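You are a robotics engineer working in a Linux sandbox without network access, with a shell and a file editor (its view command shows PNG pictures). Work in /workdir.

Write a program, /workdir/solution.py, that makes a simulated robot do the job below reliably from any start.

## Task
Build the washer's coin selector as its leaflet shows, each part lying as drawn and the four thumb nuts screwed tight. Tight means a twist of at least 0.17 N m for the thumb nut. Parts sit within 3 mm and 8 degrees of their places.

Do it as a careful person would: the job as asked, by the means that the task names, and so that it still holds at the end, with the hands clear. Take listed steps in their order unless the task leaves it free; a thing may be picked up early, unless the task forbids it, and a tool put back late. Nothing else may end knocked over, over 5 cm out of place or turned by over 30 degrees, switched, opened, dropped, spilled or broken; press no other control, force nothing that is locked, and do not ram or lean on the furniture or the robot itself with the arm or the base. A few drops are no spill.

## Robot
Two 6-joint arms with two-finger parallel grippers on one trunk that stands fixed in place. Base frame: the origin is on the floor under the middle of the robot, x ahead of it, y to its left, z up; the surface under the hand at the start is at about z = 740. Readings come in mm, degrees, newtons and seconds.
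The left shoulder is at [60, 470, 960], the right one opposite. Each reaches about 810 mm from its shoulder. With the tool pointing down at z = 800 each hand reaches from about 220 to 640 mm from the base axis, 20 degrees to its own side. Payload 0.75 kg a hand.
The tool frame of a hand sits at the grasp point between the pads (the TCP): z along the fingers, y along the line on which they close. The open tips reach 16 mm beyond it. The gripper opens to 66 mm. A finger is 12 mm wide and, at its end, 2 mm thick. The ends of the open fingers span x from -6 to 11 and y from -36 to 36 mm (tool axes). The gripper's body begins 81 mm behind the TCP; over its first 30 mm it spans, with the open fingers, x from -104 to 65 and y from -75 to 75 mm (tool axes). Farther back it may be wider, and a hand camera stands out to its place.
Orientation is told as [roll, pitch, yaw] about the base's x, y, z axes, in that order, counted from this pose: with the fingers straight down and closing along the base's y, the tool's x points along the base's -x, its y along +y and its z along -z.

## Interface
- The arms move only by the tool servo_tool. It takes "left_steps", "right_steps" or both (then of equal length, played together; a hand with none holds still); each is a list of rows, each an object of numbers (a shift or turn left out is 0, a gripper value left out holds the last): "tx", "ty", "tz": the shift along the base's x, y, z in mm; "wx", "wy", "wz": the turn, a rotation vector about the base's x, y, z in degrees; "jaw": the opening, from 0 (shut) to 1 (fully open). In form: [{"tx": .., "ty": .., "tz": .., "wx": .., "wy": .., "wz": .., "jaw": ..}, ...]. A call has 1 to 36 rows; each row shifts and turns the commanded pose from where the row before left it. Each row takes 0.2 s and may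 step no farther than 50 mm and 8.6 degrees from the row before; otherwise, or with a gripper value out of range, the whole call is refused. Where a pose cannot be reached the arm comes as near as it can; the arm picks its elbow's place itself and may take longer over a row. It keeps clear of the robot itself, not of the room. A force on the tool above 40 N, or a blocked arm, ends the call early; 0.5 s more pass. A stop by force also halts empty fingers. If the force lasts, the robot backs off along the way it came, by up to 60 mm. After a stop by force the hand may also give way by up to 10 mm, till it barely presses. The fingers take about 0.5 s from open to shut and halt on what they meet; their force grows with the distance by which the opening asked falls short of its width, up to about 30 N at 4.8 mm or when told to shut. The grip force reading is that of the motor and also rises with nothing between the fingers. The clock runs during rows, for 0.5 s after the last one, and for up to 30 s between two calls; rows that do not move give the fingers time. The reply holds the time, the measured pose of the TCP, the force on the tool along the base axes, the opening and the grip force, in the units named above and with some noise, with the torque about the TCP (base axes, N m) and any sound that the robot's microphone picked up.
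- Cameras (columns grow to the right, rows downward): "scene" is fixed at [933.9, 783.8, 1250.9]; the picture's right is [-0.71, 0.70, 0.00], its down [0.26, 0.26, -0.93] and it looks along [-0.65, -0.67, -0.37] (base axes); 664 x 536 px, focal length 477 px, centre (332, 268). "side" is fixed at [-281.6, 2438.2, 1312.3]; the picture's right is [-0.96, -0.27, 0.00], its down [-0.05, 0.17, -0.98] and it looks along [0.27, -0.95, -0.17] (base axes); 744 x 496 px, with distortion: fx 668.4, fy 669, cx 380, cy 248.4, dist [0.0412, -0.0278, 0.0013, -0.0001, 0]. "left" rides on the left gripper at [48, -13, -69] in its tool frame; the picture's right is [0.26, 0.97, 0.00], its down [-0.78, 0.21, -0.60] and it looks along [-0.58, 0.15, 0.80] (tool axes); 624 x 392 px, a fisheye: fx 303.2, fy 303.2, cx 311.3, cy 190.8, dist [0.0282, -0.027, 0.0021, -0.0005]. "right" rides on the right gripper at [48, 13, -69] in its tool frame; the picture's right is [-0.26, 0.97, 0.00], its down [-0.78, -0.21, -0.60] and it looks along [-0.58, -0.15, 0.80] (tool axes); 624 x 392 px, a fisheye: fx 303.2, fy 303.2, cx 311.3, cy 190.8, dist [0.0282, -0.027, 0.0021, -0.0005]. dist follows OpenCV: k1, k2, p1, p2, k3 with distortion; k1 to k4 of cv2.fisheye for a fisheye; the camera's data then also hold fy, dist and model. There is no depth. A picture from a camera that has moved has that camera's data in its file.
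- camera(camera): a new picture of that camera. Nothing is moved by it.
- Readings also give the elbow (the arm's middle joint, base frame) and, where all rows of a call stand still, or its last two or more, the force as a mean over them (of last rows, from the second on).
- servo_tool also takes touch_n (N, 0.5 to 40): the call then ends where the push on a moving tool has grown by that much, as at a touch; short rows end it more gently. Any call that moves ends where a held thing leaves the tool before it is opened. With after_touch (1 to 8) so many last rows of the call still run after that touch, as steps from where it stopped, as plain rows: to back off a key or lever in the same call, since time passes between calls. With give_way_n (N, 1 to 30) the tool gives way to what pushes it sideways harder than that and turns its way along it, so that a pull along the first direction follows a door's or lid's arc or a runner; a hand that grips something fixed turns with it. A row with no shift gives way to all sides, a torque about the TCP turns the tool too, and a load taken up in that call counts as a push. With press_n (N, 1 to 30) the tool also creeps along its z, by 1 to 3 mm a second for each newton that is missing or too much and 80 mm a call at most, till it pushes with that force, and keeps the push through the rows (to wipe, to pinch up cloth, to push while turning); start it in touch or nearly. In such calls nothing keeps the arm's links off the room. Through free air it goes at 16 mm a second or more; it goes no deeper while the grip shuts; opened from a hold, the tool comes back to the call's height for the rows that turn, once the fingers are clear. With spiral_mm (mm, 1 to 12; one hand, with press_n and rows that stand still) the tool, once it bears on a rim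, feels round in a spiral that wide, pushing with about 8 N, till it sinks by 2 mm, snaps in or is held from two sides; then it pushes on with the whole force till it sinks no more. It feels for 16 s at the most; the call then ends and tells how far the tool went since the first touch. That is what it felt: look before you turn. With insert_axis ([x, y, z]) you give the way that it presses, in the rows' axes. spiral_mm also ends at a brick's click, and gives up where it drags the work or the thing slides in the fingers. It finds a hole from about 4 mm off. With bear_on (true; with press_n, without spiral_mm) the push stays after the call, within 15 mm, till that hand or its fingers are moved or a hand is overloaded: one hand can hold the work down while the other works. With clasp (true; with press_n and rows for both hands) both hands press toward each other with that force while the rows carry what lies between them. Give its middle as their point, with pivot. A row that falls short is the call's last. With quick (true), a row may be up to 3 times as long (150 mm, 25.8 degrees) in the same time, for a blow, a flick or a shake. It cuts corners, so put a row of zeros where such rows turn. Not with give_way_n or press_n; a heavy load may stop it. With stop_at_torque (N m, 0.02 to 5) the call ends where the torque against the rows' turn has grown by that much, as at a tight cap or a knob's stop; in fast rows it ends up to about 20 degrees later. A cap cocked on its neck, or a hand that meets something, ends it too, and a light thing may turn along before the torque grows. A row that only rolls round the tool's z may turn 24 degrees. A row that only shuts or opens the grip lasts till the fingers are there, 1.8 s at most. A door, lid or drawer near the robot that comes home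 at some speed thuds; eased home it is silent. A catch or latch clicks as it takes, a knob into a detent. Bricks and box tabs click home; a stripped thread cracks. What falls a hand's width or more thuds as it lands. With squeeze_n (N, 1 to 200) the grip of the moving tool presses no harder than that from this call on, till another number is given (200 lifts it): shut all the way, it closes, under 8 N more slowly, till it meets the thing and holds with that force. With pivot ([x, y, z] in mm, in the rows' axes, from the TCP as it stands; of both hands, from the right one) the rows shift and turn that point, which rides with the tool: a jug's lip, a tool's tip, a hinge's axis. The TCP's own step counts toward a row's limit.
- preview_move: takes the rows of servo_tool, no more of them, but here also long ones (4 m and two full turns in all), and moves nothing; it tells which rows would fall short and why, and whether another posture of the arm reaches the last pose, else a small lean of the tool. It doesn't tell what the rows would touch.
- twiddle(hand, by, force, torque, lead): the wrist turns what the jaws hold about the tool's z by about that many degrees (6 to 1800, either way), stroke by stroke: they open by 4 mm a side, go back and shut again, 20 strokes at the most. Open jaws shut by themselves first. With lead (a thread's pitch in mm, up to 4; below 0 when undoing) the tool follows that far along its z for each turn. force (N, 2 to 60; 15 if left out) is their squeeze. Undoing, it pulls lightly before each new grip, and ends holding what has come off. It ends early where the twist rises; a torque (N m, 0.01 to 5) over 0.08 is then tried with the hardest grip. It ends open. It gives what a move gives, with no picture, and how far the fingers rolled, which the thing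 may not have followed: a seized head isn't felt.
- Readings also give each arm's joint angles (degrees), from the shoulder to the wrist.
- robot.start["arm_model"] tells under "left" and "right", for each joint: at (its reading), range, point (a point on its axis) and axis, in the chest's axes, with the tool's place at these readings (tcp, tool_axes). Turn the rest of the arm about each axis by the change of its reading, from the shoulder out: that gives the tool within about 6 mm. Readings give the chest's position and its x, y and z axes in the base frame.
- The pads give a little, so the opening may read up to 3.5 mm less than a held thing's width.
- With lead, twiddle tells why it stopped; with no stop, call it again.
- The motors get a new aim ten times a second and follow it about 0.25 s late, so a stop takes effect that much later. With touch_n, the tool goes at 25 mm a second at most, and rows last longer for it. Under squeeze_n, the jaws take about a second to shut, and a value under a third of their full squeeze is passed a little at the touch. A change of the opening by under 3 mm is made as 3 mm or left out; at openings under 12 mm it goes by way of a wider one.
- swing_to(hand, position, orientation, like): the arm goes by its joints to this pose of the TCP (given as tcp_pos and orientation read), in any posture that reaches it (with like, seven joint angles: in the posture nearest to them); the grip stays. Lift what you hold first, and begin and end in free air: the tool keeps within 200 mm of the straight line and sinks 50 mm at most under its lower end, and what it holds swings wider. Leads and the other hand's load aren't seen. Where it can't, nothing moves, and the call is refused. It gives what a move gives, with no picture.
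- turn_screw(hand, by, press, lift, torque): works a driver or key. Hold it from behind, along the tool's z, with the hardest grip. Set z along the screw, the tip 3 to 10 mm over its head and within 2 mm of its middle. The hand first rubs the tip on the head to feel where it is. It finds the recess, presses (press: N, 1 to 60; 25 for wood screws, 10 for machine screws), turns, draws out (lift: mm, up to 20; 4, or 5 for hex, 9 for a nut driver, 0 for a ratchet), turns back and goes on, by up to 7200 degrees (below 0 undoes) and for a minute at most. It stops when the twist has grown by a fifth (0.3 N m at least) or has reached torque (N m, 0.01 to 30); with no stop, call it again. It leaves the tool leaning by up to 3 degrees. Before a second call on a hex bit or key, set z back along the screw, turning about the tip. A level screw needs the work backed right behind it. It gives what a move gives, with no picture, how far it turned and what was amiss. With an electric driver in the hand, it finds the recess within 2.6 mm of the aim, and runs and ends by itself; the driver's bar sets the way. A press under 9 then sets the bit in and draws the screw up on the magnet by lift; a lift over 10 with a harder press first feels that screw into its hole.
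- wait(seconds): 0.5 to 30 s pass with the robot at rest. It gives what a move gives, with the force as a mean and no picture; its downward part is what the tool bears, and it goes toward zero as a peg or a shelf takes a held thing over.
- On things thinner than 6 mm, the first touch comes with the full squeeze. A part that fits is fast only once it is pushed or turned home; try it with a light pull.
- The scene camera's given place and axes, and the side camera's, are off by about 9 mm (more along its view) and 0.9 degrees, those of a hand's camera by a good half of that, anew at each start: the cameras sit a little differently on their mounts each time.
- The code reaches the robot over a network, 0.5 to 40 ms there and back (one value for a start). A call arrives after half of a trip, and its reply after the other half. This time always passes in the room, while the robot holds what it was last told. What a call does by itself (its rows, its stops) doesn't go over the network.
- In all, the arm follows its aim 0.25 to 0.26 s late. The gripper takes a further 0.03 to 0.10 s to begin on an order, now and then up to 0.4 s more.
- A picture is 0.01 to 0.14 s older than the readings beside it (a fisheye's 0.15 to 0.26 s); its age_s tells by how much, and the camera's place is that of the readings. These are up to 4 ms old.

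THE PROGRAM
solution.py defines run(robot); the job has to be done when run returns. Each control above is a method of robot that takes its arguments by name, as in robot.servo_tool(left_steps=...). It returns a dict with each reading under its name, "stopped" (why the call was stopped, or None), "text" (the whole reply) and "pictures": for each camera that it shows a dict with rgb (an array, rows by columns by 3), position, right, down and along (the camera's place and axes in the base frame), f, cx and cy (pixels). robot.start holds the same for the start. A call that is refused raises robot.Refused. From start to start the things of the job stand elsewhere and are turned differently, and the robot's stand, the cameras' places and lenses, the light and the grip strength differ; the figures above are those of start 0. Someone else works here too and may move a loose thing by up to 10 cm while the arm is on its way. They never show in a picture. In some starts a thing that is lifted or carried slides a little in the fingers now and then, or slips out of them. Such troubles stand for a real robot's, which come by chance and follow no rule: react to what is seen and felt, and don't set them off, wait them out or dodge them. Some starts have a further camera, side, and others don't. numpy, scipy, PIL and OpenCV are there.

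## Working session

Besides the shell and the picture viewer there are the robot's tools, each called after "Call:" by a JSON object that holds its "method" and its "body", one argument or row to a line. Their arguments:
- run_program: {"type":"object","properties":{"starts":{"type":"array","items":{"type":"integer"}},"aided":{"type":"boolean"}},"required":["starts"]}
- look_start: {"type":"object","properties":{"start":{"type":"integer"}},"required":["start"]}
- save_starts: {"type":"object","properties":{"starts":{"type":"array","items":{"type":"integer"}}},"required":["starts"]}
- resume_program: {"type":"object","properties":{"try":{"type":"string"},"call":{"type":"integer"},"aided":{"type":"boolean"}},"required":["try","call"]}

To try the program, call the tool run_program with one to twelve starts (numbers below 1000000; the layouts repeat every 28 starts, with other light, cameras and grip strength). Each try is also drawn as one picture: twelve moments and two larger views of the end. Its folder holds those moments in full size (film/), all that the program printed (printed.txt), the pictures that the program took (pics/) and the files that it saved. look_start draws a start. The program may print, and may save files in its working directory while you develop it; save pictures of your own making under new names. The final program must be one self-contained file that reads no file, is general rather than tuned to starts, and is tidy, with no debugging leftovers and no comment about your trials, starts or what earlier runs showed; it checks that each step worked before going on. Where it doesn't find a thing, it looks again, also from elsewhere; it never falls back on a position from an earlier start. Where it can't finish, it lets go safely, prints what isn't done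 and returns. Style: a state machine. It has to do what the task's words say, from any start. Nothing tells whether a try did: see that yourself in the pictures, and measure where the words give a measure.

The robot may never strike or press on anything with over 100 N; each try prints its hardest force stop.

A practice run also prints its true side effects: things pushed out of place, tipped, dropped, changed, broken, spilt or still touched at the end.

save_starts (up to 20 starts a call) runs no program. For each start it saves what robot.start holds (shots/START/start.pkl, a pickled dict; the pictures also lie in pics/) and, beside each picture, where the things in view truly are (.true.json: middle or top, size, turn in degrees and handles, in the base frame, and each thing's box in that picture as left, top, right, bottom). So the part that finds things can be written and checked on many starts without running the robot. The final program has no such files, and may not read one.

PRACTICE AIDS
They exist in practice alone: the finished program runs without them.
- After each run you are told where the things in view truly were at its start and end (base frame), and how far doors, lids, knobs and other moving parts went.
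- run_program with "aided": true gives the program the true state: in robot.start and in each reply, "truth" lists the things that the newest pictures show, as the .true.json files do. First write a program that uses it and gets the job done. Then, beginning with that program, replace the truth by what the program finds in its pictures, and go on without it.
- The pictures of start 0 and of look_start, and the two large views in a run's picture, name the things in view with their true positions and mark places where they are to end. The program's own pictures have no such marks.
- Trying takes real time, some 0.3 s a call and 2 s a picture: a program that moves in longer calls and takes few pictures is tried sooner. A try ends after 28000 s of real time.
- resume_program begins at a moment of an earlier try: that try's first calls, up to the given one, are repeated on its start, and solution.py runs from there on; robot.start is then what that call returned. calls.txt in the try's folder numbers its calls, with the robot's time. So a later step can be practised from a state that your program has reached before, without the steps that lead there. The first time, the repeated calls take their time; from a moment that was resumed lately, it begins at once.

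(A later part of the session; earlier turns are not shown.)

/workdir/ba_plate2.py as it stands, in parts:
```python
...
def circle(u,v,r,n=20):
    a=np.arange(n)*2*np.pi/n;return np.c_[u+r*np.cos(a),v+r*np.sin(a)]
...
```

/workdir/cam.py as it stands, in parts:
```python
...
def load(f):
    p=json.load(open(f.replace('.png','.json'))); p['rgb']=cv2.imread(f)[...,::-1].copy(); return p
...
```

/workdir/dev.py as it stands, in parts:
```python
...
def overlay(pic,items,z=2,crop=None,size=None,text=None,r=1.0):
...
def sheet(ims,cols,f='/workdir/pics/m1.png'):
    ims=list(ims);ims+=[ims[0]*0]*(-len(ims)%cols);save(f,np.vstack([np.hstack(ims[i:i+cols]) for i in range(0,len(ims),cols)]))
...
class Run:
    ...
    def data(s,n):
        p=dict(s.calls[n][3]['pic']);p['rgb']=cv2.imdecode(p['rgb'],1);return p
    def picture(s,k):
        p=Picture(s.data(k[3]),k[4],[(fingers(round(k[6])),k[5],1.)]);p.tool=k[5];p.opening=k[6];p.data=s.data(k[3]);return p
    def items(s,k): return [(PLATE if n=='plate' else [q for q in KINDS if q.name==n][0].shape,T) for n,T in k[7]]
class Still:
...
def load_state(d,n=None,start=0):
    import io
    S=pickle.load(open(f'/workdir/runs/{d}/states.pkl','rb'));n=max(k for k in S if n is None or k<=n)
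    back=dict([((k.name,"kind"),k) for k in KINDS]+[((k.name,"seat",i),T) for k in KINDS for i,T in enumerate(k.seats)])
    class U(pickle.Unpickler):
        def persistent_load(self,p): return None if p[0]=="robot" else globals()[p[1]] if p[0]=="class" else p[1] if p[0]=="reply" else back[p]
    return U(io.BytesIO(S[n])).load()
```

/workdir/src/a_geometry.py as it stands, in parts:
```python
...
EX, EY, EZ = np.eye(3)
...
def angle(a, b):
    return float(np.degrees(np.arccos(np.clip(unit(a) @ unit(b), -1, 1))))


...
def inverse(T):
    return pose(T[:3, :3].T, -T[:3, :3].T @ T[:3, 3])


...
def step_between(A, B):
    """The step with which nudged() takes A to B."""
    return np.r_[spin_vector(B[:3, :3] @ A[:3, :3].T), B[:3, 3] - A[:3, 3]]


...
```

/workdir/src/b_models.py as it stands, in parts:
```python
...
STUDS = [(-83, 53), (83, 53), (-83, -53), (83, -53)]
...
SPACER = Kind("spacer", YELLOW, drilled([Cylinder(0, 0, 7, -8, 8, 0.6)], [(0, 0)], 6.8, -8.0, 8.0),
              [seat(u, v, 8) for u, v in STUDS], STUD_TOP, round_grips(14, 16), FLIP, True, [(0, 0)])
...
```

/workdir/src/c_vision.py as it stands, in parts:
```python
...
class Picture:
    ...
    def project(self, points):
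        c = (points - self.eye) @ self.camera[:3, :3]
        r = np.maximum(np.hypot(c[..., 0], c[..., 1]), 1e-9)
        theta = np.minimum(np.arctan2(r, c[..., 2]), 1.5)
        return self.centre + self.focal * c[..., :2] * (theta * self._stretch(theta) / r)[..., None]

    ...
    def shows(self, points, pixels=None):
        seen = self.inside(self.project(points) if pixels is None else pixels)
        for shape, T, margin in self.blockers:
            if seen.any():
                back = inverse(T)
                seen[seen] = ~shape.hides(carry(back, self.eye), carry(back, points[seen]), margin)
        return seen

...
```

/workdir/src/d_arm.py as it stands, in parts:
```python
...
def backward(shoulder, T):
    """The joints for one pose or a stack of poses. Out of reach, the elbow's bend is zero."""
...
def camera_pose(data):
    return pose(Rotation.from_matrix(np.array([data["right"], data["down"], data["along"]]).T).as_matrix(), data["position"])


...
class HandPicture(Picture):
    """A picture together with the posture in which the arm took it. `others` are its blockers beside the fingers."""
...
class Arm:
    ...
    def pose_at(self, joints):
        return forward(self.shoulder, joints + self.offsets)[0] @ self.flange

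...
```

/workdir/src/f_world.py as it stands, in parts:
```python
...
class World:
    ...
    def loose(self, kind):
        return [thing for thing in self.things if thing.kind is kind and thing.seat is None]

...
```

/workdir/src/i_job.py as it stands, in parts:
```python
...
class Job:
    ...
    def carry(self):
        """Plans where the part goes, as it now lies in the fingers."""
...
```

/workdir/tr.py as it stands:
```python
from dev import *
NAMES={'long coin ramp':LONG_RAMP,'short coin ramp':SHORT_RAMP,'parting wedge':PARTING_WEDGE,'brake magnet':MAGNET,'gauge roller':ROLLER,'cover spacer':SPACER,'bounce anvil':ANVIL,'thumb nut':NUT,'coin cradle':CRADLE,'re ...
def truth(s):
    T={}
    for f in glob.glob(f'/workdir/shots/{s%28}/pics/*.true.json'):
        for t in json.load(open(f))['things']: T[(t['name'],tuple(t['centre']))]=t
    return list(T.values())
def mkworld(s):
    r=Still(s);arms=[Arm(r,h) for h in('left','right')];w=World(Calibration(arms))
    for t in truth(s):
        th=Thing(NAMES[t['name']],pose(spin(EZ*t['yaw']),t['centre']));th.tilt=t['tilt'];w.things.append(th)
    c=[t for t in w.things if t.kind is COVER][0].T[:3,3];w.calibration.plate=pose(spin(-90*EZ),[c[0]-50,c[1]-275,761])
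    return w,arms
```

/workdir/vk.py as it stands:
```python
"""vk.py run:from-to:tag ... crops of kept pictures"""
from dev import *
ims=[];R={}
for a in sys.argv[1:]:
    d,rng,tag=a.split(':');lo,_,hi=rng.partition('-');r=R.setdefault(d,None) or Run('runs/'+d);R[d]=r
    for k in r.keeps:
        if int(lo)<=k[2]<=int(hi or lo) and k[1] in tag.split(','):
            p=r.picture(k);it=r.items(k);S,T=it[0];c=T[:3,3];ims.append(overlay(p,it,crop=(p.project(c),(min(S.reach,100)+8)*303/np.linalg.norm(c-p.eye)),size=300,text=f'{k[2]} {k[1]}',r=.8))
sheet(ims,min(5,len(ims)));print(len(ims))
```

```bash
cd /workdir && cat > t18.py <<'E'
from dev import *
ims=[]
for d in ('028_start16','028_start19'):
    r=Run('runs/'+d);c=[]
    for k in r.keeps:
        if k[1]=='plate' and k[2]<520:
            p=r.picture(k);T=k[7][0][1]
            for u,v in STUDS:
                q=carry(T,[u,v,33.]);w=p.eye-q
                if p.shows(q[None]+[[0,0,8],[0,0,-8],[6,6,0],[-6,-6,0]]).all(): c.append((np.linalg.norm(w[:2])/np.linalg.norm(w)**2,k,q,T,u,v))
    for s,k,q,T,u,v in sorted(c,key=lambda c:-c[0])[:20:4]:
        p=r.picture(k);half=11*303/np.linalg.norm(q-p.eye);im=overlay(p,[],crop=(p.project(q),half),size=300,text=f'{k[2]} el{90-angle(p.eye-q,EZ):.0f}')
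        for z in (30,35,38):
            a=(p.project(carry(T,[u,v,z]))-p.project(q)+half)*150/half;cv2.circle(im,(299-int(a[0]),299-int(a[1])),2,(255,0,255),-1)
        ims.append(im)
sheet(ims,5)
E
python3 t18.py; awk -F'[][]' '$2>=385 && $2<=448' runs/028_start19/notes.txt | grep -e peck -e down| cut -c1-130;  awk -F'[][]' '$2>=670 && $2<=723' runs/028_start6/notes.txt | grep -e peck | cut -c1-130
```

```text
[392]   down [ 0.29  0.11 -0.06  0.13  0.42  0.71] trim [ 0.07  0.07  0.09 -0.27 -0.02  0.11]
[395]   down [-0.23 -0.37 -0.06  0.23  0.63  1.28] trim [-0.03  0.06  0.17 -0.04 -0.11 -0.08]
[398]   down [ 0.06 -0.03 -0.07  1.29 -0.22  0.8 ] trim [ 0.03 -0.02  0.43 -0.06 -0.22  0.01]
[401]   down [-0.14 -0.27  0.12  0.71 -0.35  1.06] trim [ 0.02  0.06  0.35  0.12 -0.15 -0.01]
[404]   down [-0.18 -0.2   0.08  0.17  0.39  1.4 ] trim [-0.05  0.09  0.41  0.27 -0.24 -0.04]
[406]   peck 0 [ 0.1  -0.67  0.3   1.24 -0.88 37.  ]
[409]   down [ 0.55  0.31  0.14 -1.35  1.53 -2.26] trim [-0.05  0.14  0.17 -0.07  0.07  0.01]
[412]   down [-0.18  0.16  0.08  0.17 -1.22 -0.36] trim [ 0.    0.12  0.16 -0.04  0.02  0.14]
[415]   down [-0.02  0.21 -0.17 -0.08 -0.78 -0.57] trim [ 0.07  0.05  0.25 -0.13 -0.1   0.18]
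[417]   peck 0 [-0.74 -1.21  0.36  0.81  0.79 37.32]
[420]   down [-0.2  -0.28  0.05  0.17  0.3   0.6 ] trim [-0.01  0.05  0.24  0.07 -0.1   0.07]
[423]   down [ 0.14  0.15 -0.16  0.2  -0.17 -0.43] trim [ 0.05 -0.02  0.37 -0.07 -0.17  0.1 ]
[425]   peck 1 [ 0.18 -1.05  0.4   1.58 -0.09 37.19]
[428]   down [ 0.14  0.15 -0.15 -0.95  0.73 -1.47] trim [ 0.02 -0.09  0.38 -0.21 -0.16  0.01]
[431]   down [-0.07  0.11 -0.01 -0.76  0.16 -0.88] trim [-0.01 -0.13  0.36 -0.22 -0.18 -0.01]
[434]   down [ 0.03  0.03  0.03 -0.56  0.11 -1.31] trim [-0.03 -0.13  0.21 -0.24 -0.05 -0.07]
[437]   down [-0.02  0.18  0.03 -0.41  0.13 -0.38] trim [-0.03 -0.18  0.27 -0.31 -0.13  0.01]
[440]   down [ 0.01 -0.19  0.32  0.42  0.21  0.83] trim [-0.05 -0.05  0.09 -0.2   0.06  0.07]
[442]   peck -1 [-0.26  1.15 -0.78 -0.51 -0.18 24.92]
[674]   peck 0 [-0.79  1.52  0.05  2.14  1.49 36.76]
[685]   peck 0 [-0.03  0.48  0.04  2.13  1.04 36.66]
[690]   peck 1 [ 1.34 -0.48 -0.45  2.6   1.46 36.89]
[707]   peck -1 [ 0.58  0.   -0.27 -1.01 -0.81 23.  ]
```

View /workdir/pics/m1.png

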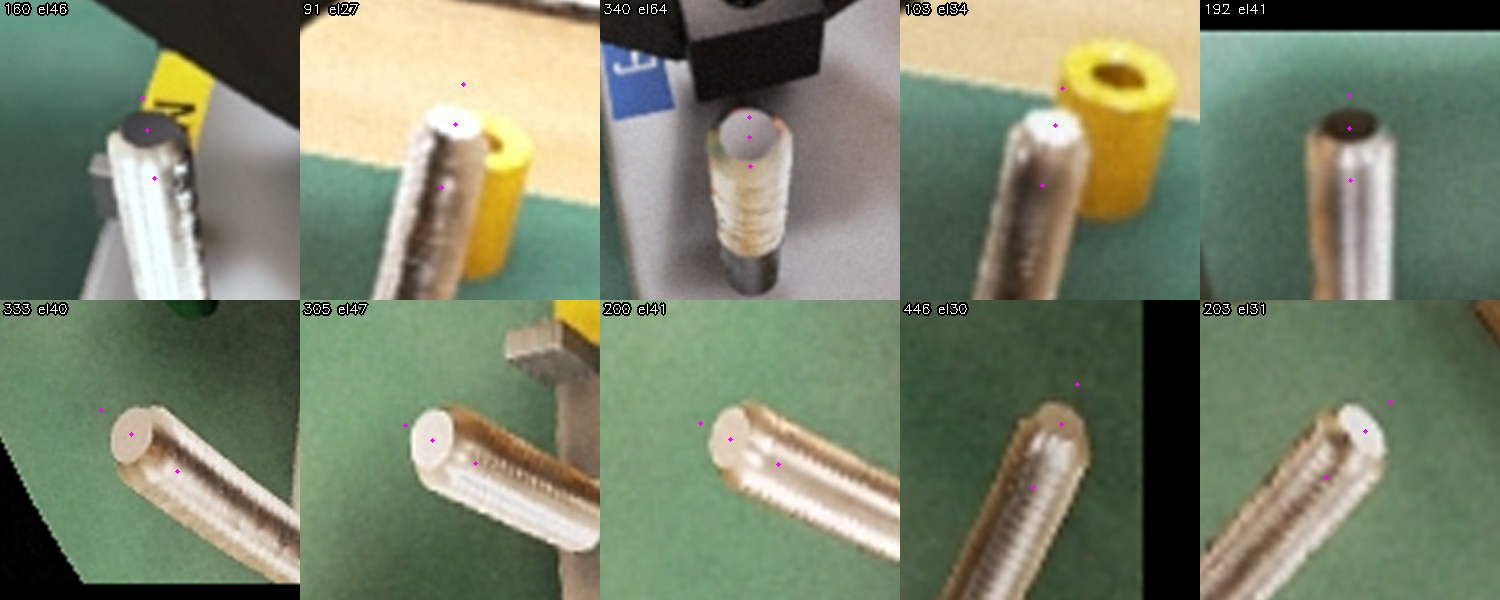

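```bash
cd /workdir && awk -F'[][]' '$2>=973 && $2<=1016' runs/028_start6/notes.txt | grep -v -e sight -e == | cut -c1-110 | sed 's/trim.*//'; echo;  awk -F'[][]' '$2>=935 && $2<=1020' runs/028_start19/notes.txt | grep -v -e sight -e == -e down | cut -c1-170; python3 vk.py 028_start6:973-1000:nut 028_start19:948-1018:nut 028_start5:1085-1120:nut
```

```text
[973]   CHECK nut 2 0.82 [ 2.03  0.6   0.41  0.38 -0.16  6.56]
[973] ! stroke right 288 0.16
[977]   down [ 0.1  -0.01 -0.14  0.86  1.26  0.27] 
[977]   nut 0.61 [ 1.01 -1.13  7.54] turns 0.00
[980]   down [-0.44  0.38 -0.01 -1.92 -1.55 -3.97] 
[980]   nut 0.23 [0.52 0.08 7.3 ] turns 0.00
[985]   CHECK nut 2 0.78 [1.13 2.89 0.4  0.   0.26 5.29]
[985] ! stroke right 288 0.16
[989]   down [-0.2   0.33 -0.07 -0.12  0.08 -2.58] 
[989]   nut 0.70 [ 1.74 -1.32  8.56] turns 0.00
[992]   down [ 0.02 -0.31  0.07  0.86  0.92  2.11] 
[992]   nut 0.59 [ 0.45 -1.11  6.33] turns 0.00
[995]   down [ 0.12 -0.16  0.2  -0.38  0.31 -1.91] 
[995]   nut 0.61 [0.5  0.33 4.16] turns 0.00
[998]   down [ 0.06 -0.01  0.18 -0.48  0.75  1.93] 
[998]   nut 0.58 [ 1.28 -1.26  7.76] turns 0.00
[999]   nutgrip 23.50 33.10 [-0.61 -0.88 -0.09 -1.78 -1.07  0.91]
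[1000]   turned 0.80 twist 0.04 open 23.20 [17.4, 15.3, -2.8]
[1006]   down [ 0.24 -0.17 -0.03  1.01 -0.11  0.91] 
[1006]   nut 0.27 [-0.16 -0.06  8.09] turns 0.80
[1009]   down [-0.54  0.56 -0.18 -1.9  -1.56 -3.53] 
[1009]   nut 0.24 [0.27 0.11 7.55] turns 0.80
[1014]   CHECK nut 2 0.82 [ 2.82 -0.34  0.1   0.47  0.02  5.67]
[1014] ! stroke right 288 0.16

[935]   turned 4.80 twist 0.01 open 23.80 [17.4, 18.6, -3.6]
[941]   nut 0.62 [-0.05  0.34 -0.18] turns 4.80
[944]   nut 0.63 [ 0.12  0.27 -0.17] turns 4.80
[945]   nutgrip 23.60 33.50 [-0.02  0.   -0.03  0.01 -0.53 -0.31]
[946]   turned 5.59 twist 0.01 open 23.30 [4.5, 5.0, -4.9]
[952]   nut 0.73 [ 1.01 -0.05  2.5 ] turns 5.59
[953]   nutgrip 23.80 32.70 [ 0.62  0.63  0.24 -1.51 -0.5  -2.48]
[954]    >> servo_tool stopped in row 25 (right hand): the torque grew by the amount asked; the commanded pose is now the measured one
[954]   turned 6.11 twist -0.27 open 23.20 [-15.9, -16.6, -2.0]
[960]   nut 0.26 [0.77 0.03 4.5 ] turns 6.11
[963]   nut 0.32 [-0.11  0.24  4.4 ] turns 6.11
[964]   nutgrip 23.40 32.60 [-0.19  0.49 -0.29 -1.1  -1.05 -4.05]
[969] ! nip 6.11 4.40 friction 0.03 max 0.32
[969]   twists [0.15 0.15 0.25 0.26 0.32] 23.40
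[974]   nut 0.28 [-0.03  0.05  5.68] turns 6.11
[977]   nut 0.24 [ 0.47 -0.12  6.79] turns 6.11
[982]   CHECK nut 2 0.72 [-1.9   0.16 -0.44  0.1  -0.4   0.48]
[982] ! stroke right 288 0.14
[986]   nut 0.34 [0.08 0.14 6.07] turns 0.00
[989]   nut 0.32 [0.16 0.23 6.01] turns 0.00
[990]   nutgrip 23.40 33.40 [-0.15  0.58 -0.51 -0.59 -0.57 -1.04]
[991]    >> servo_tool stopped in row 3 (right hand): the torque grew by the amount asked; the commanded pose is now the measured one
[991]   turned 0.02 twist -0.06 open 23.30 [13.0, 14.8, 4.4]
[997]   nut 0.32 [0.52 0.07 7.11] turns 0.02
[998]   nutgrip 23.40 32.80 [ 0.1   0.58 -0.73 -0.09  0.06 -2.26]
[999]    >> servo_tool stopped in row 4 (right hand): the torque grew by the amount asked; the commanded pose is now the measured one
[999]   turned 0.04 twist -0.21 open 23.30 [-9.8, -11.4, -1.2]
[1005]   nut 0.28 [ 0.07 -0.35  7.12] turns 0.04
[1006]   nutgrip 23.50 33.10 [ 0.24  0.62 -0.75  0.06 -0.06 -1.91]
[1007]    >> servo_tool stopped in row 4 (right hand): the torque grew by the amount asked; the commanded pose is now the measured one
[1007]   turned 0.07 twist -0.20 open 23.30 [-3.8, -3.6, -0.4]
[1013]   nut 0.35 [-0.82 -0.03  6.65] turns 0.07
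[1016]   nut 0.34 [-0.22 -0.11  6.68] turns 0.07
[1017]   nutgrip 5.20 32.80 [-0.05  0.19 -0.36 -0.84 -0.56  0.31]
[1019]    >> servo_tool stopped in row 3 (right hand): the held thing left the tool; the commanded pose is now the measured one
[1019] hindered stopped in row 3 (right hand): the held thing left the tool; the commanded pose is now the measured one
24
```

View /workdir/pics/m1.png

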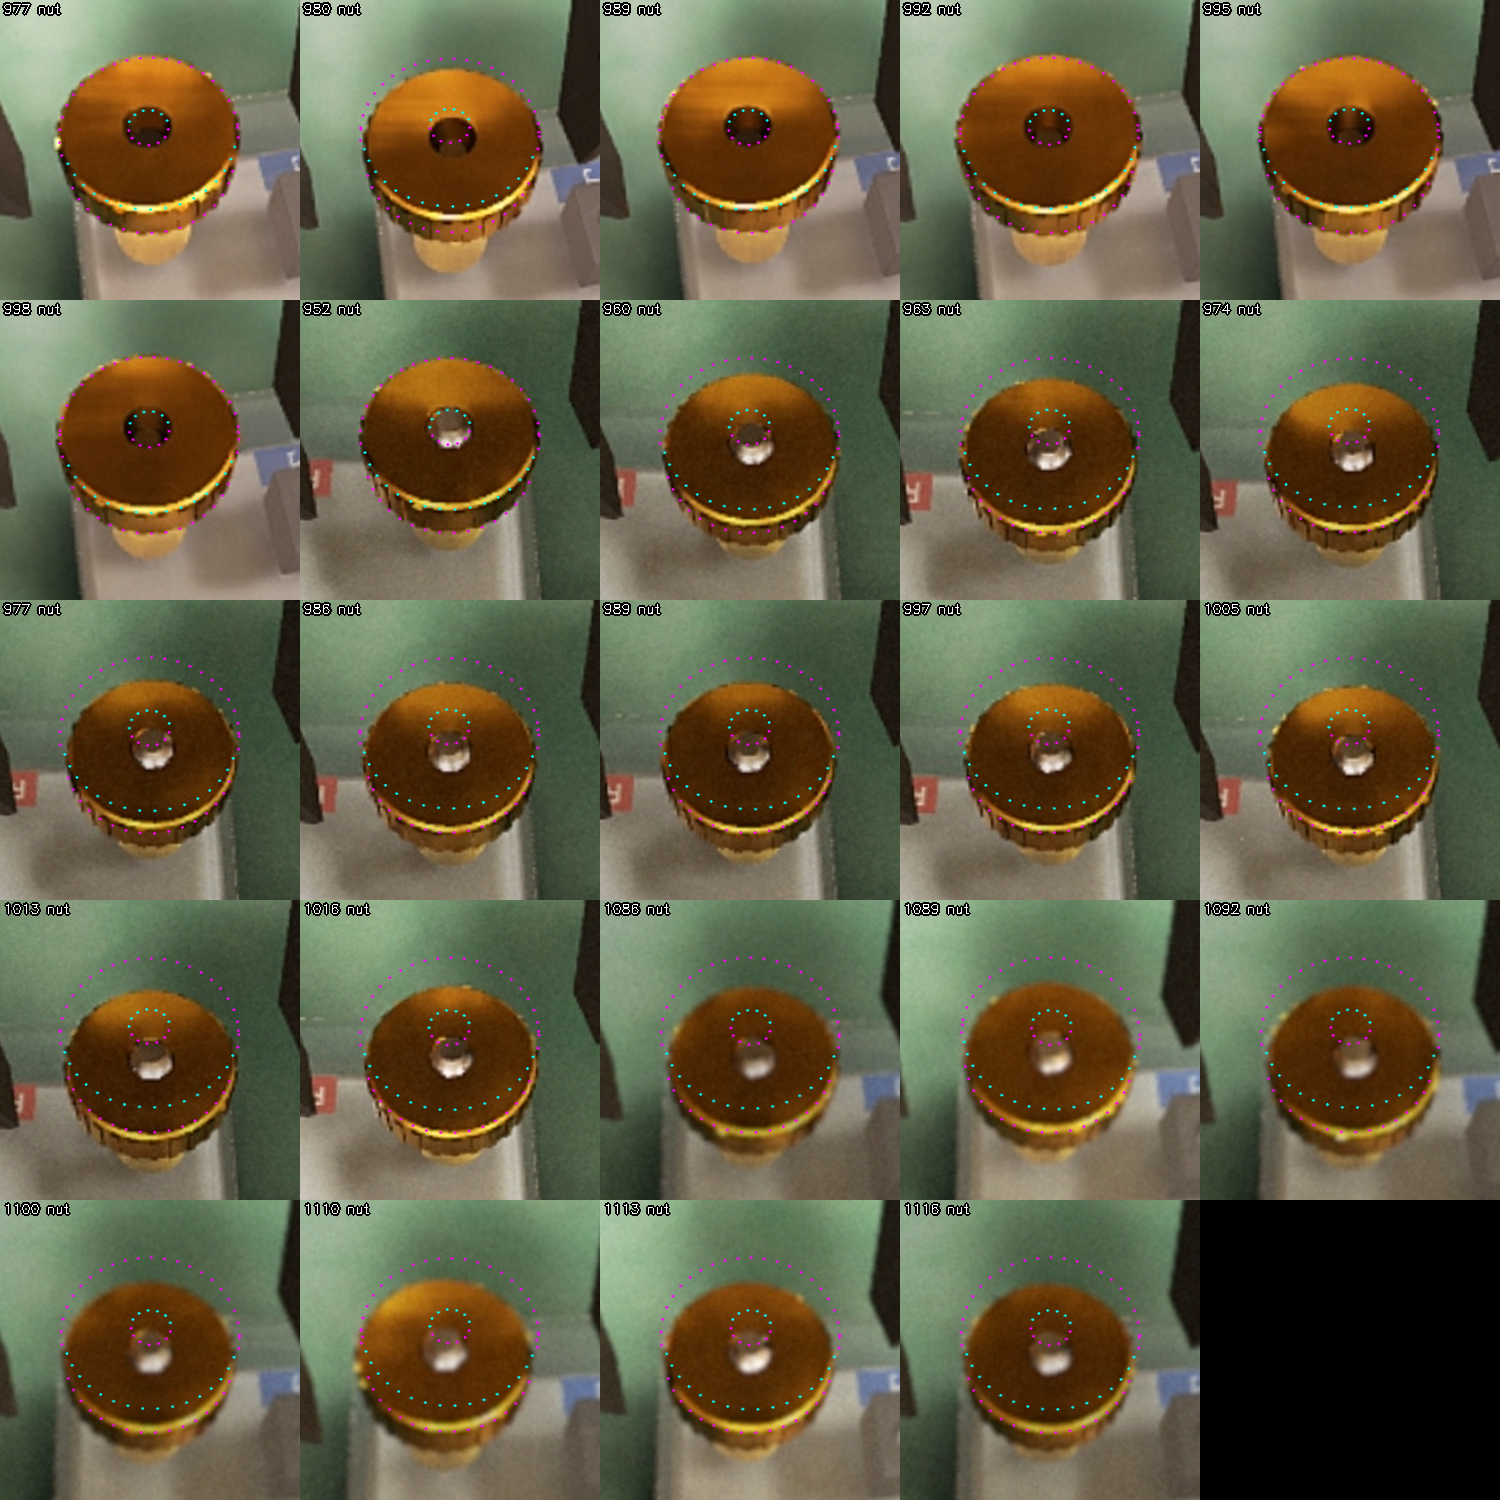

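```bash
cd /workdir && grep -h twists runs/028*/notes.txt | cut -c1-130; cat > t19.py <<'E'
from dev import *
import re
rows=[]
for f in sorted(glob.glob('runs/'+sys.argv[1]+'*/notes.txt')):
    for l in open(f):
        if ' sight ' in l: rows.append([float(x) for x in re.findall(r'-?\d+\.?\d*',l)][1:])
R=np.array(rows)
for lo,hi in((0,120),(120,200),(200,300),(300,450),(450,2000)):
    m=(R[:,1]>=lo)&(R[:,1]<hi);print(lo,m.sum(),'score',np.median(R[m,0]).round(2),'rms',np.percentile(np.abs(R[m,2:]),68,axis=0),'p97',np.percentile(np.abs(R[m,2:]),97,axis=0))
for d in sorted(glob.glob('runs/'+sys.argv[1]+'*')):
    S=pickle.load(open(d+'/states.pkl','rb'));last=None;out=[]
    for n in sorted(S):
        job,name=load_state(d[5:],n)
        if job.world.plate is None: continue
        if last is None: last=job.world.plate
        s=step_between(last,job.world.plate)
        if np.linalg.norm(s[3:])>2.5 or abs(s[2])>1: out.append(f"{n}:{getattr(getattr(job.thing,'kind',0),'name','')[:6]}({s[3]:.0f},{s[4]:.0f},{s[2]:.0f})");last=job.world.plate
    print(d[-7:],*out)
E
python3 t19.py 028
```

```text
[697]   twists [0.12 0.11 0.18 0.35 0.38] 23.40
[708]   twists [0.1  0.04 0.15 0.33 0.35] 23.40
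[841]   twists [0.22 0.35 0.36] 23.50
[849]   twists [0.28 0.27] 23.30
[969]   twists [0.15 0.15 0.25 0.26 0.32] 23.40
[690]   twists [ 0.01  0.02  0.07  0.15  0.17  0.27  0.24  0.17  0.07  0.09  0.02  0.11 -0.01  0.03  0.05  0.09] 23.50
[718]   twists [0.06 0.08 0.02 0.13 0.18 0.24 0.22 0.17 0.17 0.14 0.17 0.1  0.12 0.   0.03 0.13] 23.50
[954]   twists [ 0.07  0.2   0.28  0.21  0.19  0.14  0.11  0.11  0.09  0.02 -0.    0.11  0.06  0.19  0.23  0.22] 23.80
[976]   twists [0.07 0.13 0.22 0.21 0.17 0.18 0.12 0.12 0.06 0.1  0.06 0.02 0.1  0.14 0.21 0.23] 23.60
[1161]   twists [0.21 0.28 0.31] 23.60
[1174]   twists [0.18 0.24 0.36 0.31] 23.60
[785]   twists [0.11 0.13 0.18 0.2  0.23 0.29 0.43] 23.40
[800]   twists [0.09 0.08 0.04 0.07 0.12 0.22 0.24 0.31 0.3 ] 23.50
[951]   twists [0.17 0.19 0.25 0.26] 23.80
[962]   twists [0.3  0.34] 23.60
[919]   twists [0.11 0.13 0.16 0.17 0.23 0.31 0.27] 23.50
[936]   twists [0.19 0.05 0.02 0.03 0.13 0.17 0.32 0.33] 23.50
0 154 score 0.73 rms [0.33 0.81 0.36 1.   0.56 0.88] p97 [0.75 1.49 0.73 1.78 1.14 1.7 ]
120 414 score 0.68 rms [0.23 0.44 0.26 0.5  0.5  0.6 ] p97 [0.51 1.   0.64 1.46 1.38 1.64]
200 296 score 0.67 rms [0.16 0.23 0.14 0.3  0.31 0.34] p97 [0.46 0.59 0.39 0.92 0.86 0.83]
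300 215 score 0.65 rms [0.11 0.19 0.08 0.23 0.26 0.25] p97 [0.33 0.54 0.51 0.77 0.94 0.78]
450 117 score 0.63 rms [0.12 0.13 0.09 0.23 0.24 0.25] p97 [0.35 0.34 0.25 0.74 0.82 0.59]
start10
start16 650:nut(14,-8,8) 654:nut(-13,7,-8)
start19
start27 757:nut(-11,-8,-7) 831:nut(-3,-1,-1)
_start5 1119:nut(-3,-3,-1) 1174:nut(-3,-2,-0)
_start6 543:cradle(-1,2,-0)
```

```bash
cd /workdir && awk -F'[][]' '$2>=218 && $2<=335' runs/028_start5/notes.txt | grep -e peck -e home -e load | awk 'NR%3==1 || /peck/' | cut -c1-120 | head -24;  awk -F'[][]' '$2>=212 && $2<=335' runs/028_start6/notes.txt | grep -e peck | cut -c1-120; python3 vk.py 028_start5:225-252:near,load 028_start6:215-246:near,load
```

```text
[230]   load 0.89 0.53 [ 0.09  0.26 -0.06  0.35 -0.31 -0.2 ] [ 4.73 -0.31 13.14]
[238]   load 0.57 0.50 [-0.36  2.08  0.34  0.27  0.47 -0.14] [ 5.    0.16 13.  ]
[247]   load 0.64 0.27 [-0.28  1.24  0.22  0.01  0.11 -0.09] [ 4.74 -0.2  13.05]
[249]   peck 0 [ 0.65 -0.48 -0.06  2.75  1.53  2.98]
[252]   load 0.76 0.45 [-0.33  1.08  0.24  0.04  0.03 -0.13] [ 4.77 -0.27 13.01]
[254]   peck 0 [ 0.2   0.26 -0.06  0.32  2.13  2.96]
[257]   load 0.77 0.46 [-0.37  1.32  0.24  0.14  0.05 -0.17] [ 4.88 -0.26 12.97]
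[259]   peck 1 [ 0.75 -1.06 -0.02  2.17  2.42  3.03]
[262]   load 0.72 0.40 [-0.44  0.9   0.35  0.09  0.09 -0.16] [ 4.82 -0.22 12.98]
[270]   load 0.71 0.43 [-0.38  2.37  0.26  0.39  0.29 -0.52] [ 5.12 -0.02 12.62]
[270]   peck -1 [-0.01  1.84 -0.39  0.01  0.91  2.94]
[276]   load 0.71 0.50 [-0.39  1.17  0.29  0.05  0.02 -0.24] [ 4.78 -0.29 12.9 ]
[284]   load 0.61 0.09 [ 0.5   0.84 -0.38  0.14 -0.24 -0.6 ] [ 4.87 -0.55 12.54]
[284]   peck 2 [-0.52 -0.87 -0.47  2.68  1.48  3.22]
[290]   load 0.63 0.09 [ 0.23 -0.38 -0.17 -0.26 -0.11 -0.36] [ 4.47 -0.42 12.78]
[299]   load 0.69 0.50 [ 0.16  1.06 -0.13 -0.1  -0.05 -0.32] [ 4.64 -0.36 12.82]
[301]   peck -2 [-0.07  0.49 -0.3  -0.07 -0.19  3.2 ]
[318]   load 0.78 0.34 [-0.75 -0.58 -0.2   0.33 -0.15 -0.53] [ 2.53 -0.15 13.06]
[326]   load 0.63 0.38 [-0.03 -0.77 -0.1  -0.02  0.09  0.13] [ 2.51 -0.06 13.19]
[335]   load 0.61 0.32 [ 0.34 -0.9   0.25 -0.03 -0.06  0.11] [ 2.5  -0.21 13.17]
[243]   peck 0 [ 1.42 -0.71 -0.44  1.47  2.6   2.79]
[248]   peck 0 [ 0.12 -0.19 -0.48 -0.08  1.63  2.81]
[259]   peck 1 [ 1.18  0.09 -0.27  1.53  1.73  2.75]
[264]   peck -1 [-0.47 -0.23 -0.49 -0.28  1.54  2.77]
[278]   peck 2 [ 1.45 -0.05 -0.35  1.91  3.71  2.79]
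[295]   peck -2 [ 2.15 -0.99 -0.46 -0.17  0.47  2.72]
[330]   peck 0 [ 0.89 -1.17 -0.3   1.68  1.41  0.67]
21
```

View /workdir/pics/m1.png

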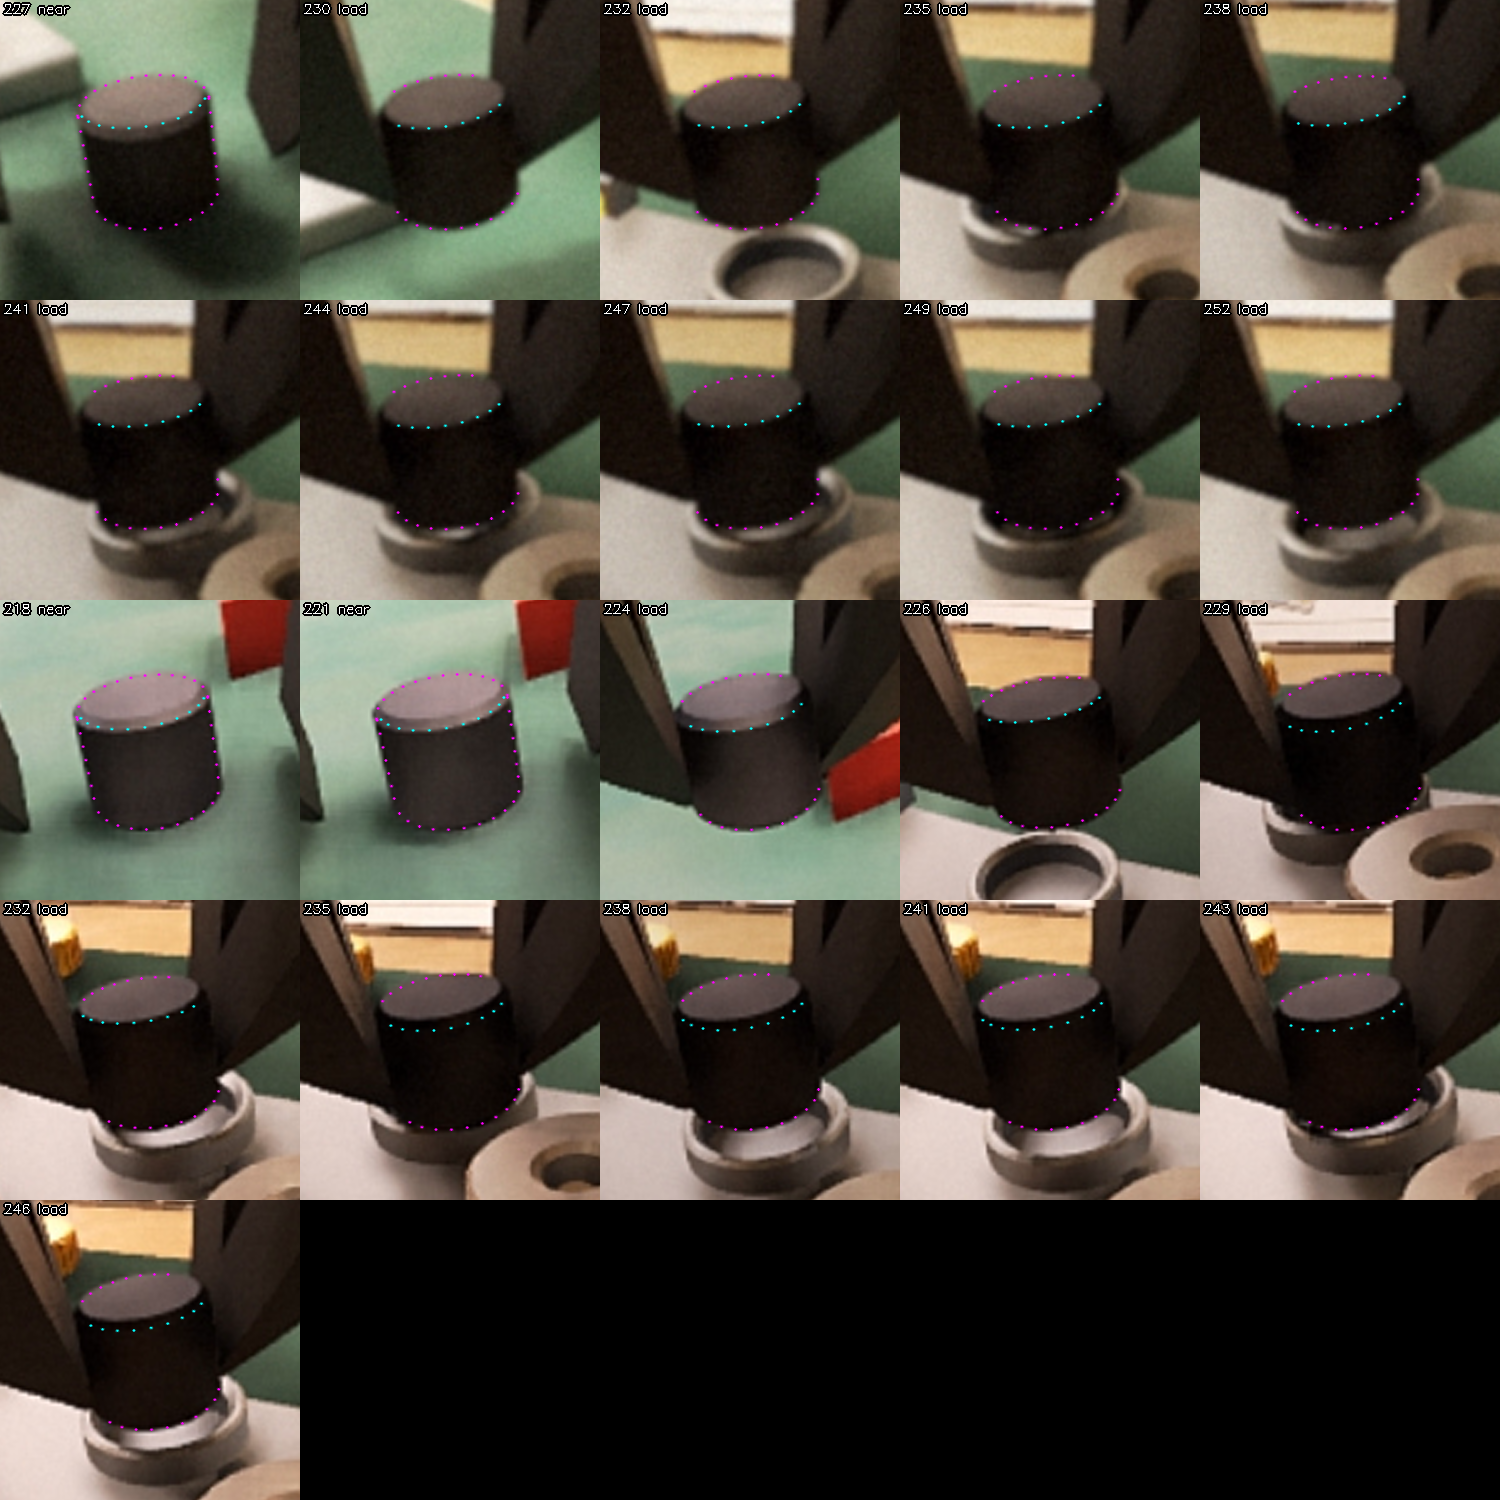

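```bash
cd /workdir && grep -n -h "spiral" exp*.py | cut -c1-220 | head -5; grep -h -i -e spiral -e "felt" -e "sank" -e "first touch" runs/01[1-6]*/printed.txt runs/01[1-6]*/notes.txt 2>/dev/null | cut -c1-330 | head -12; awk -F'[][]' '$2>=360 && $2<=385' runs/028_start16/notes.txt | grep -v -e sight -e == | cut -c1-150; awk -F'[][]' '$2>=420 && $2<=437' runs/028_start6/notes.txt | grep -v -e sight -e == | cut -c1-150
```

```text
76:    if mode=='spiral' or e[5]>2.5:
77:        arm.servo([{}]*3,press_n=5,spiral_mm=3,insert_axis=[0,0,-1]);e=report(arm,thing,T,'spiral')
13:            arm.servo([{}]*3,press_n=5,spiral_mm=3,insert_axis=[0,0,-1]);e=report(arm,thing,T,'spiral')
[58]    >> servo_tool right joints allow a turn about the tool's z of: [30.0, -310.0] | the right tool went since the first touch: [1.4, -0.6, -0.9]
[58] spiral roller part err [ 2.    0.23  4.37  1.8   2.99 -0.82] F [-18.6, -4.3, 6.0] w 16.80
[105]    >> servo_tool left hand out of reach, approached as far as the arm can: row 3 (row 3: joint 2 at its end (1 is at the shoulder); short by 0.0 mm and 0.0 degrees) | left joints allow a turn about the tool's z of: [270.0, -70.0] | the left tool went since the first touch: [0.7, 0.2, -0.8]
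[105] spiral long ramp part err [-1.51  0.21  0.37  1.72 -0.64 -1.32] F [7.5, -6.3, 7.3] w 11.20
[133]    >> servo_tool right joints allow a turn about the tool's z of: [310.0, -40.0] | the right tool went since the first touch: [-0.2, -0.1, -3.5] | stopped in row 3 (right hand): it sank and bears again, or is held from two sides; the commanded pose is now the measured one
[133] spiral anvil part err [ 0.22  0.43 -0.17 -2.41  1.96 -0.34] F [5.5, 4.6, 1.7] w 12.90
[224]    >> servo_tool right joints allow a turn about the tool's z of: [230.0, -120.0] | the right tool went since the first touch: [-0.8, -1.5, -0.4] | stops so far: 1, the hardest at 46 N
[224] spiral lever part err [ 1.24 -0.96 -3.83  2.69  2.66 14.82] F [9.3, 9.3, 8.2] w 13.70
[69]    >> servo_tool the left tool went since the first touch: [2.0, -2.2, -35.1] | stopped in row 3 (left hand): it sank and bears again, or is held from two sides; the commanded pose is now the measured one
[69] spiral spacer part err [-0.01 -0.37 -0.1   4.07 -3.5  -0.04] F [5.4, -4.5, 2.1] w 12.90
[204]    >> servo_tool the left tool went since the first touch: [-2.3, 2.1, -18.9] | stopped in row 3 (left hand): it sank and bears again, or is held from two sides; the commanded pose is now the measured one
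[204] spiral cover part err [-1.13 -0.81  0.18 -1.8   1.6  -1.25] F [-4.7, 6.5, 0.4] w 13.30
[362]   plan lever left cost 1.50 seat leans 0.00 0.14 width 58 [336.59  12.62 758.  ]
[365]   seen 0.71 [-0.26 -0.68  0.33  0.91 -1.07 -1.4 ]
[369]   down [-0.98 -0.59 -0.24  1.16 -5.55 10.96] trim [ 0.18  0.81  0.48  0.   -0.26 -0.04]
[369]   near 0.82 0.66 [-0.37 -0.42 -0.1   0.31  0.01 -0.38]
[372]   down [-0.97 -0.68  0.17  0.97 -5.68 11.59] trim [ 0.33  0.9   0.76 -0.06 -0.43  0.24]
[372]   near 0.82 0.63 [-0.2  -0.15 -0.05 -0.02  0.03  0.02]
[375]   down [-1.13 -0.54  0.06  0.91 -5.69 11.78] trim [ 0.44  0.9   0.9   0.02 -0.55  0.35]
[375]   near 0.82 0.65 [-0.11 -0.06 -0.16 -0.01  0.06 -0.06]
[376]    >> servo_tool stopped in row 1 (left hand): the force on the tool passed its limit at 45 N (the readings are from after the stop); the comman
[377]   grip 0.00 of 58 15.80 [ 1.39  0.72  0.44  3.86  8.82 -0.8 ]
[380]   plan lever left cost 1.76 seat leans 1.31 1.06 width 8 [337.78  11.66 756.17]
[382]   seen 0.68 [ 0.58 -0.43  0.02  0.23 -1.23 -0.3 ]
[420]   plan lever left cost 1.96 seat leans 10.00 9.94 width 58 [382.61  50.09 758.  ]
[423]   seen 0.65 [-0.29  0.29 -0.58 -0.24  0.08 -1.39]
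[427]   down [-0.91 -0.85 -0.15  2.08 -8.69 11.38] trim [ 0.39  0.48  0.9  -0.18 -0.64  0.25]
[427]   near 0.77 0.59 [-0.35  0.51  0.02  0.1   0.05 -0.45]
[430]   down [-1.17 -1.08 -0.55  2.11 -8.72 11.91] trim [ 0.64  0.9   0.9  -0.34 -0.71  0.25]
[430]   near 0.78 0.63 [-0.15  0.36  0.16  0.29  0.04 -0.27]
[433]   down [-1.39 -0.87 -0.32  2.06 -8.39 11.9 ] trim [ 0.82  0.9   0.9  -0.28 -0.7   0.22]
[433]   near 0.79 0.60 [-0.32  0.06  0.14  0.11  0.17  0.01]
[434]   grip 0.00 of 58 25.30 [  1.66   0.68   2.21  16.72  24.76 -14.74]
[436]   plan lever left cost 2.31 seat leans 5.12 6.15 width 58 [382.86  50.43 755.89]
```

```bash
cd /workdir && grep -e "found spacer" -e "plan spacer" runs/028_start10/notes.txt; python3 - <<'E'
from dev import *
r=Run('runs/028_start10'); job,_=load_state('028_start10'); ims=[]
for th in job.world.loose(SPACER): print(th.T[:3,3])
for n,e in r.calls.items():
    if e[0]=='camera':
        arm=job.arms[e[2]['camera']=='right'];j=backward(arm.shoulder,camera_pose(e[3]['pic'])@inverse(arm.given_mount));T=arm.pose_at(j)@arm.mount
        c=np.array([657,42,750.]);d=np.linalg.norm(T[:3,3]-c)
        if d<330:
            p=HandPicture(arm,r.data(n),j,66.)
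            if p.shows(np.array([[655,74,750.],[659,11,750]])).all(): ims.append(overlay(p,[],crop=(p.project(c),60*303/d),size=200,text=str(n)))
print(len(ims));sheet([ims[int(i)] for i in np.linspace(0,len(ims)-1,14)],7)
E
```

```text
[71]   found spacer 0.83 [385.63 366.85 758.91] tilt 0.48
[71]   found spacer 0.74 [614.05  65.12 758.09] tilt 1.81
[71]   found spacer 0.81 [381.46 259.66 758.73] tilt 0.13
[71]   found spacer 0.70 [656.67  76.37 747.72] tilt 0.26
[356]   plan spacer left cost 0.00 seat leans 0.06 0.46 width 14 [385.63 366.85 758.91]
[385]   plan spacer left cost 1.65 seat leans 19.75 19.92 width 14 [381.46 259.66 758.73]
[413]   plan spacer left cost 8.93 relay leans 31.29 17.54 width 14 [614.05  65.12 758.09]
[435]   plan spacer right cost 0.10 seat leans 5.00 4.99 width 14 [325.34  -8.36 759.  ]
[656.67  76.37 747.72]
23
```

View /workdir/pics/m1.png

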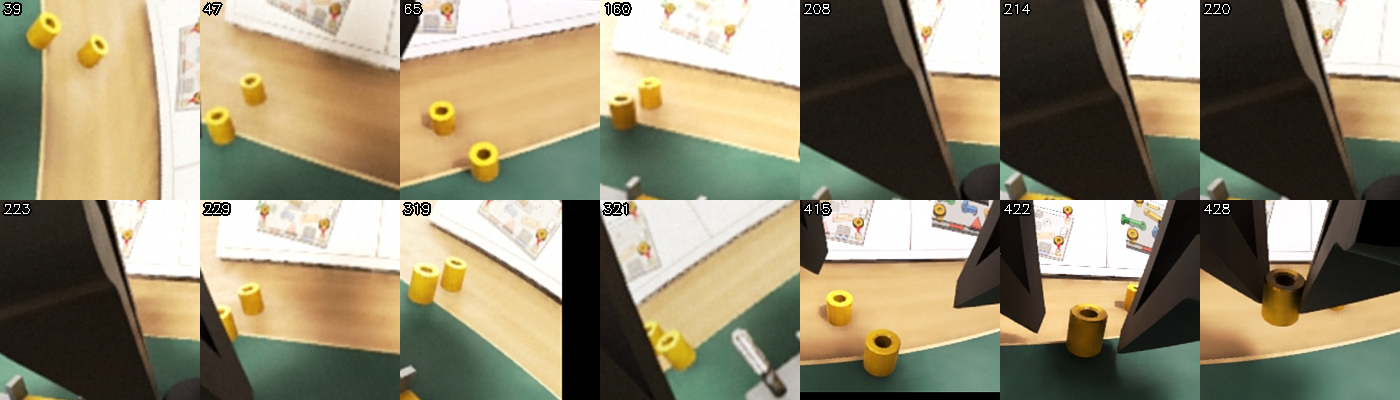

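```bash
cd /workdir; python3 - <<'E'
from tr import *
for s in range(28):
    o=[]
    for t in truth(s):
        c=np.array(t['centre']);d=min(np.hypot(c[0]-60,c[1]-y) for y in(470,-470))
        if d>690: o.append(f"{NAMES[t['name']].name}{c.astype(int).tolist()} d{d:.0f} T{t['tilt']:.0f}")
    if o: print(s,*o,sep=' | ')
r=Still(0).start['arm_model']['left'];print([(j['range']) for j in r['joints']] if 'joints' in r else r)
E
python3 t8.py | grep -o -e '^[0-9]* ' -e '[a-z ]* [^|]*NONE' | tr '\n' ' '
```

```text
4 | switch[587, -19, 758] d694 T0
6 | nut[642, 67, 757] d708 T0
10 | spacer[655, 74, 748] d715 T0
12 | wedge[631, 36, 752] d717 T26
15 | nut[587, 19, 757] d694 T0
17 | magnet[633, 28, 747] d724 T0
18 | wedge[633, 40, 758] d716 T0
20 | nut[644, 78, 746] d703 T0 | nut[639, -89, 746] d693 T0
22 | wedge[660, -76, 747] d718 T0
25 | spacer[599, 12, 759] d707 T0
26 | magnet[667, -133, 747] d694 T0 | spacer[633, 37, 748] d718 T0
{'at': [52.72, 20.35, 0.0, 74.27, 0.01, 86.37, 52.48], 'range': [[-175.0, 175.0], [-104.0, 70.0], [0.0, 0.0], [2.0, 178.0], [-175.0, 175.0], [-105.0, 126.0], [-175.0, 175.0]], 'point': [[60.0, 470.0, -48.0], [60.0, 470.0, 0.0], [60.0, 470.0, 0.0], [157.0, 342.6, 260.6], [277.8, 183.9, 244.5], [338.1, 104.6, 236.4], [337.0, 106.1, 131.7]], 'axis': [[0.0, 0.0, -1.0], [0.7957, 0.6057, 0.0], [0.0, 0.0, 0.0], [0.7957, 0.6057, 0.0], [-0.6038, 0.7931, 0.0805], [0.7957, 0.6057, -0.0002], [0.0105, -0.0135, 0.9999]], 'slides': [False, False, False, False, False, False, False], 'tcp': [336.1, 107.3, 36.7], 'tool_axes': [[-0.9999, 0.0033, 0.0098], [0.0034, 0.9999, 0.0135], [-0.0097, 0.0135, -0.9999]]}
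0  1  2   wedge NONE 3  4   long ramp NONE 5  6   nut NONE 7  8   long ramp NONE 9   cradle NONE 10   spacer NONE 11  12   long ramp NONE  wedge NONE 13  14  15   nut NONE 16  17   magnet NONE 18   wedge NONE 19  20   nut NONE 21   long ramp NONE 22   wedge NONE 23   wedge NONE 24   nut NONE 25   spacer NONE 26   spacer NONE 27  
```

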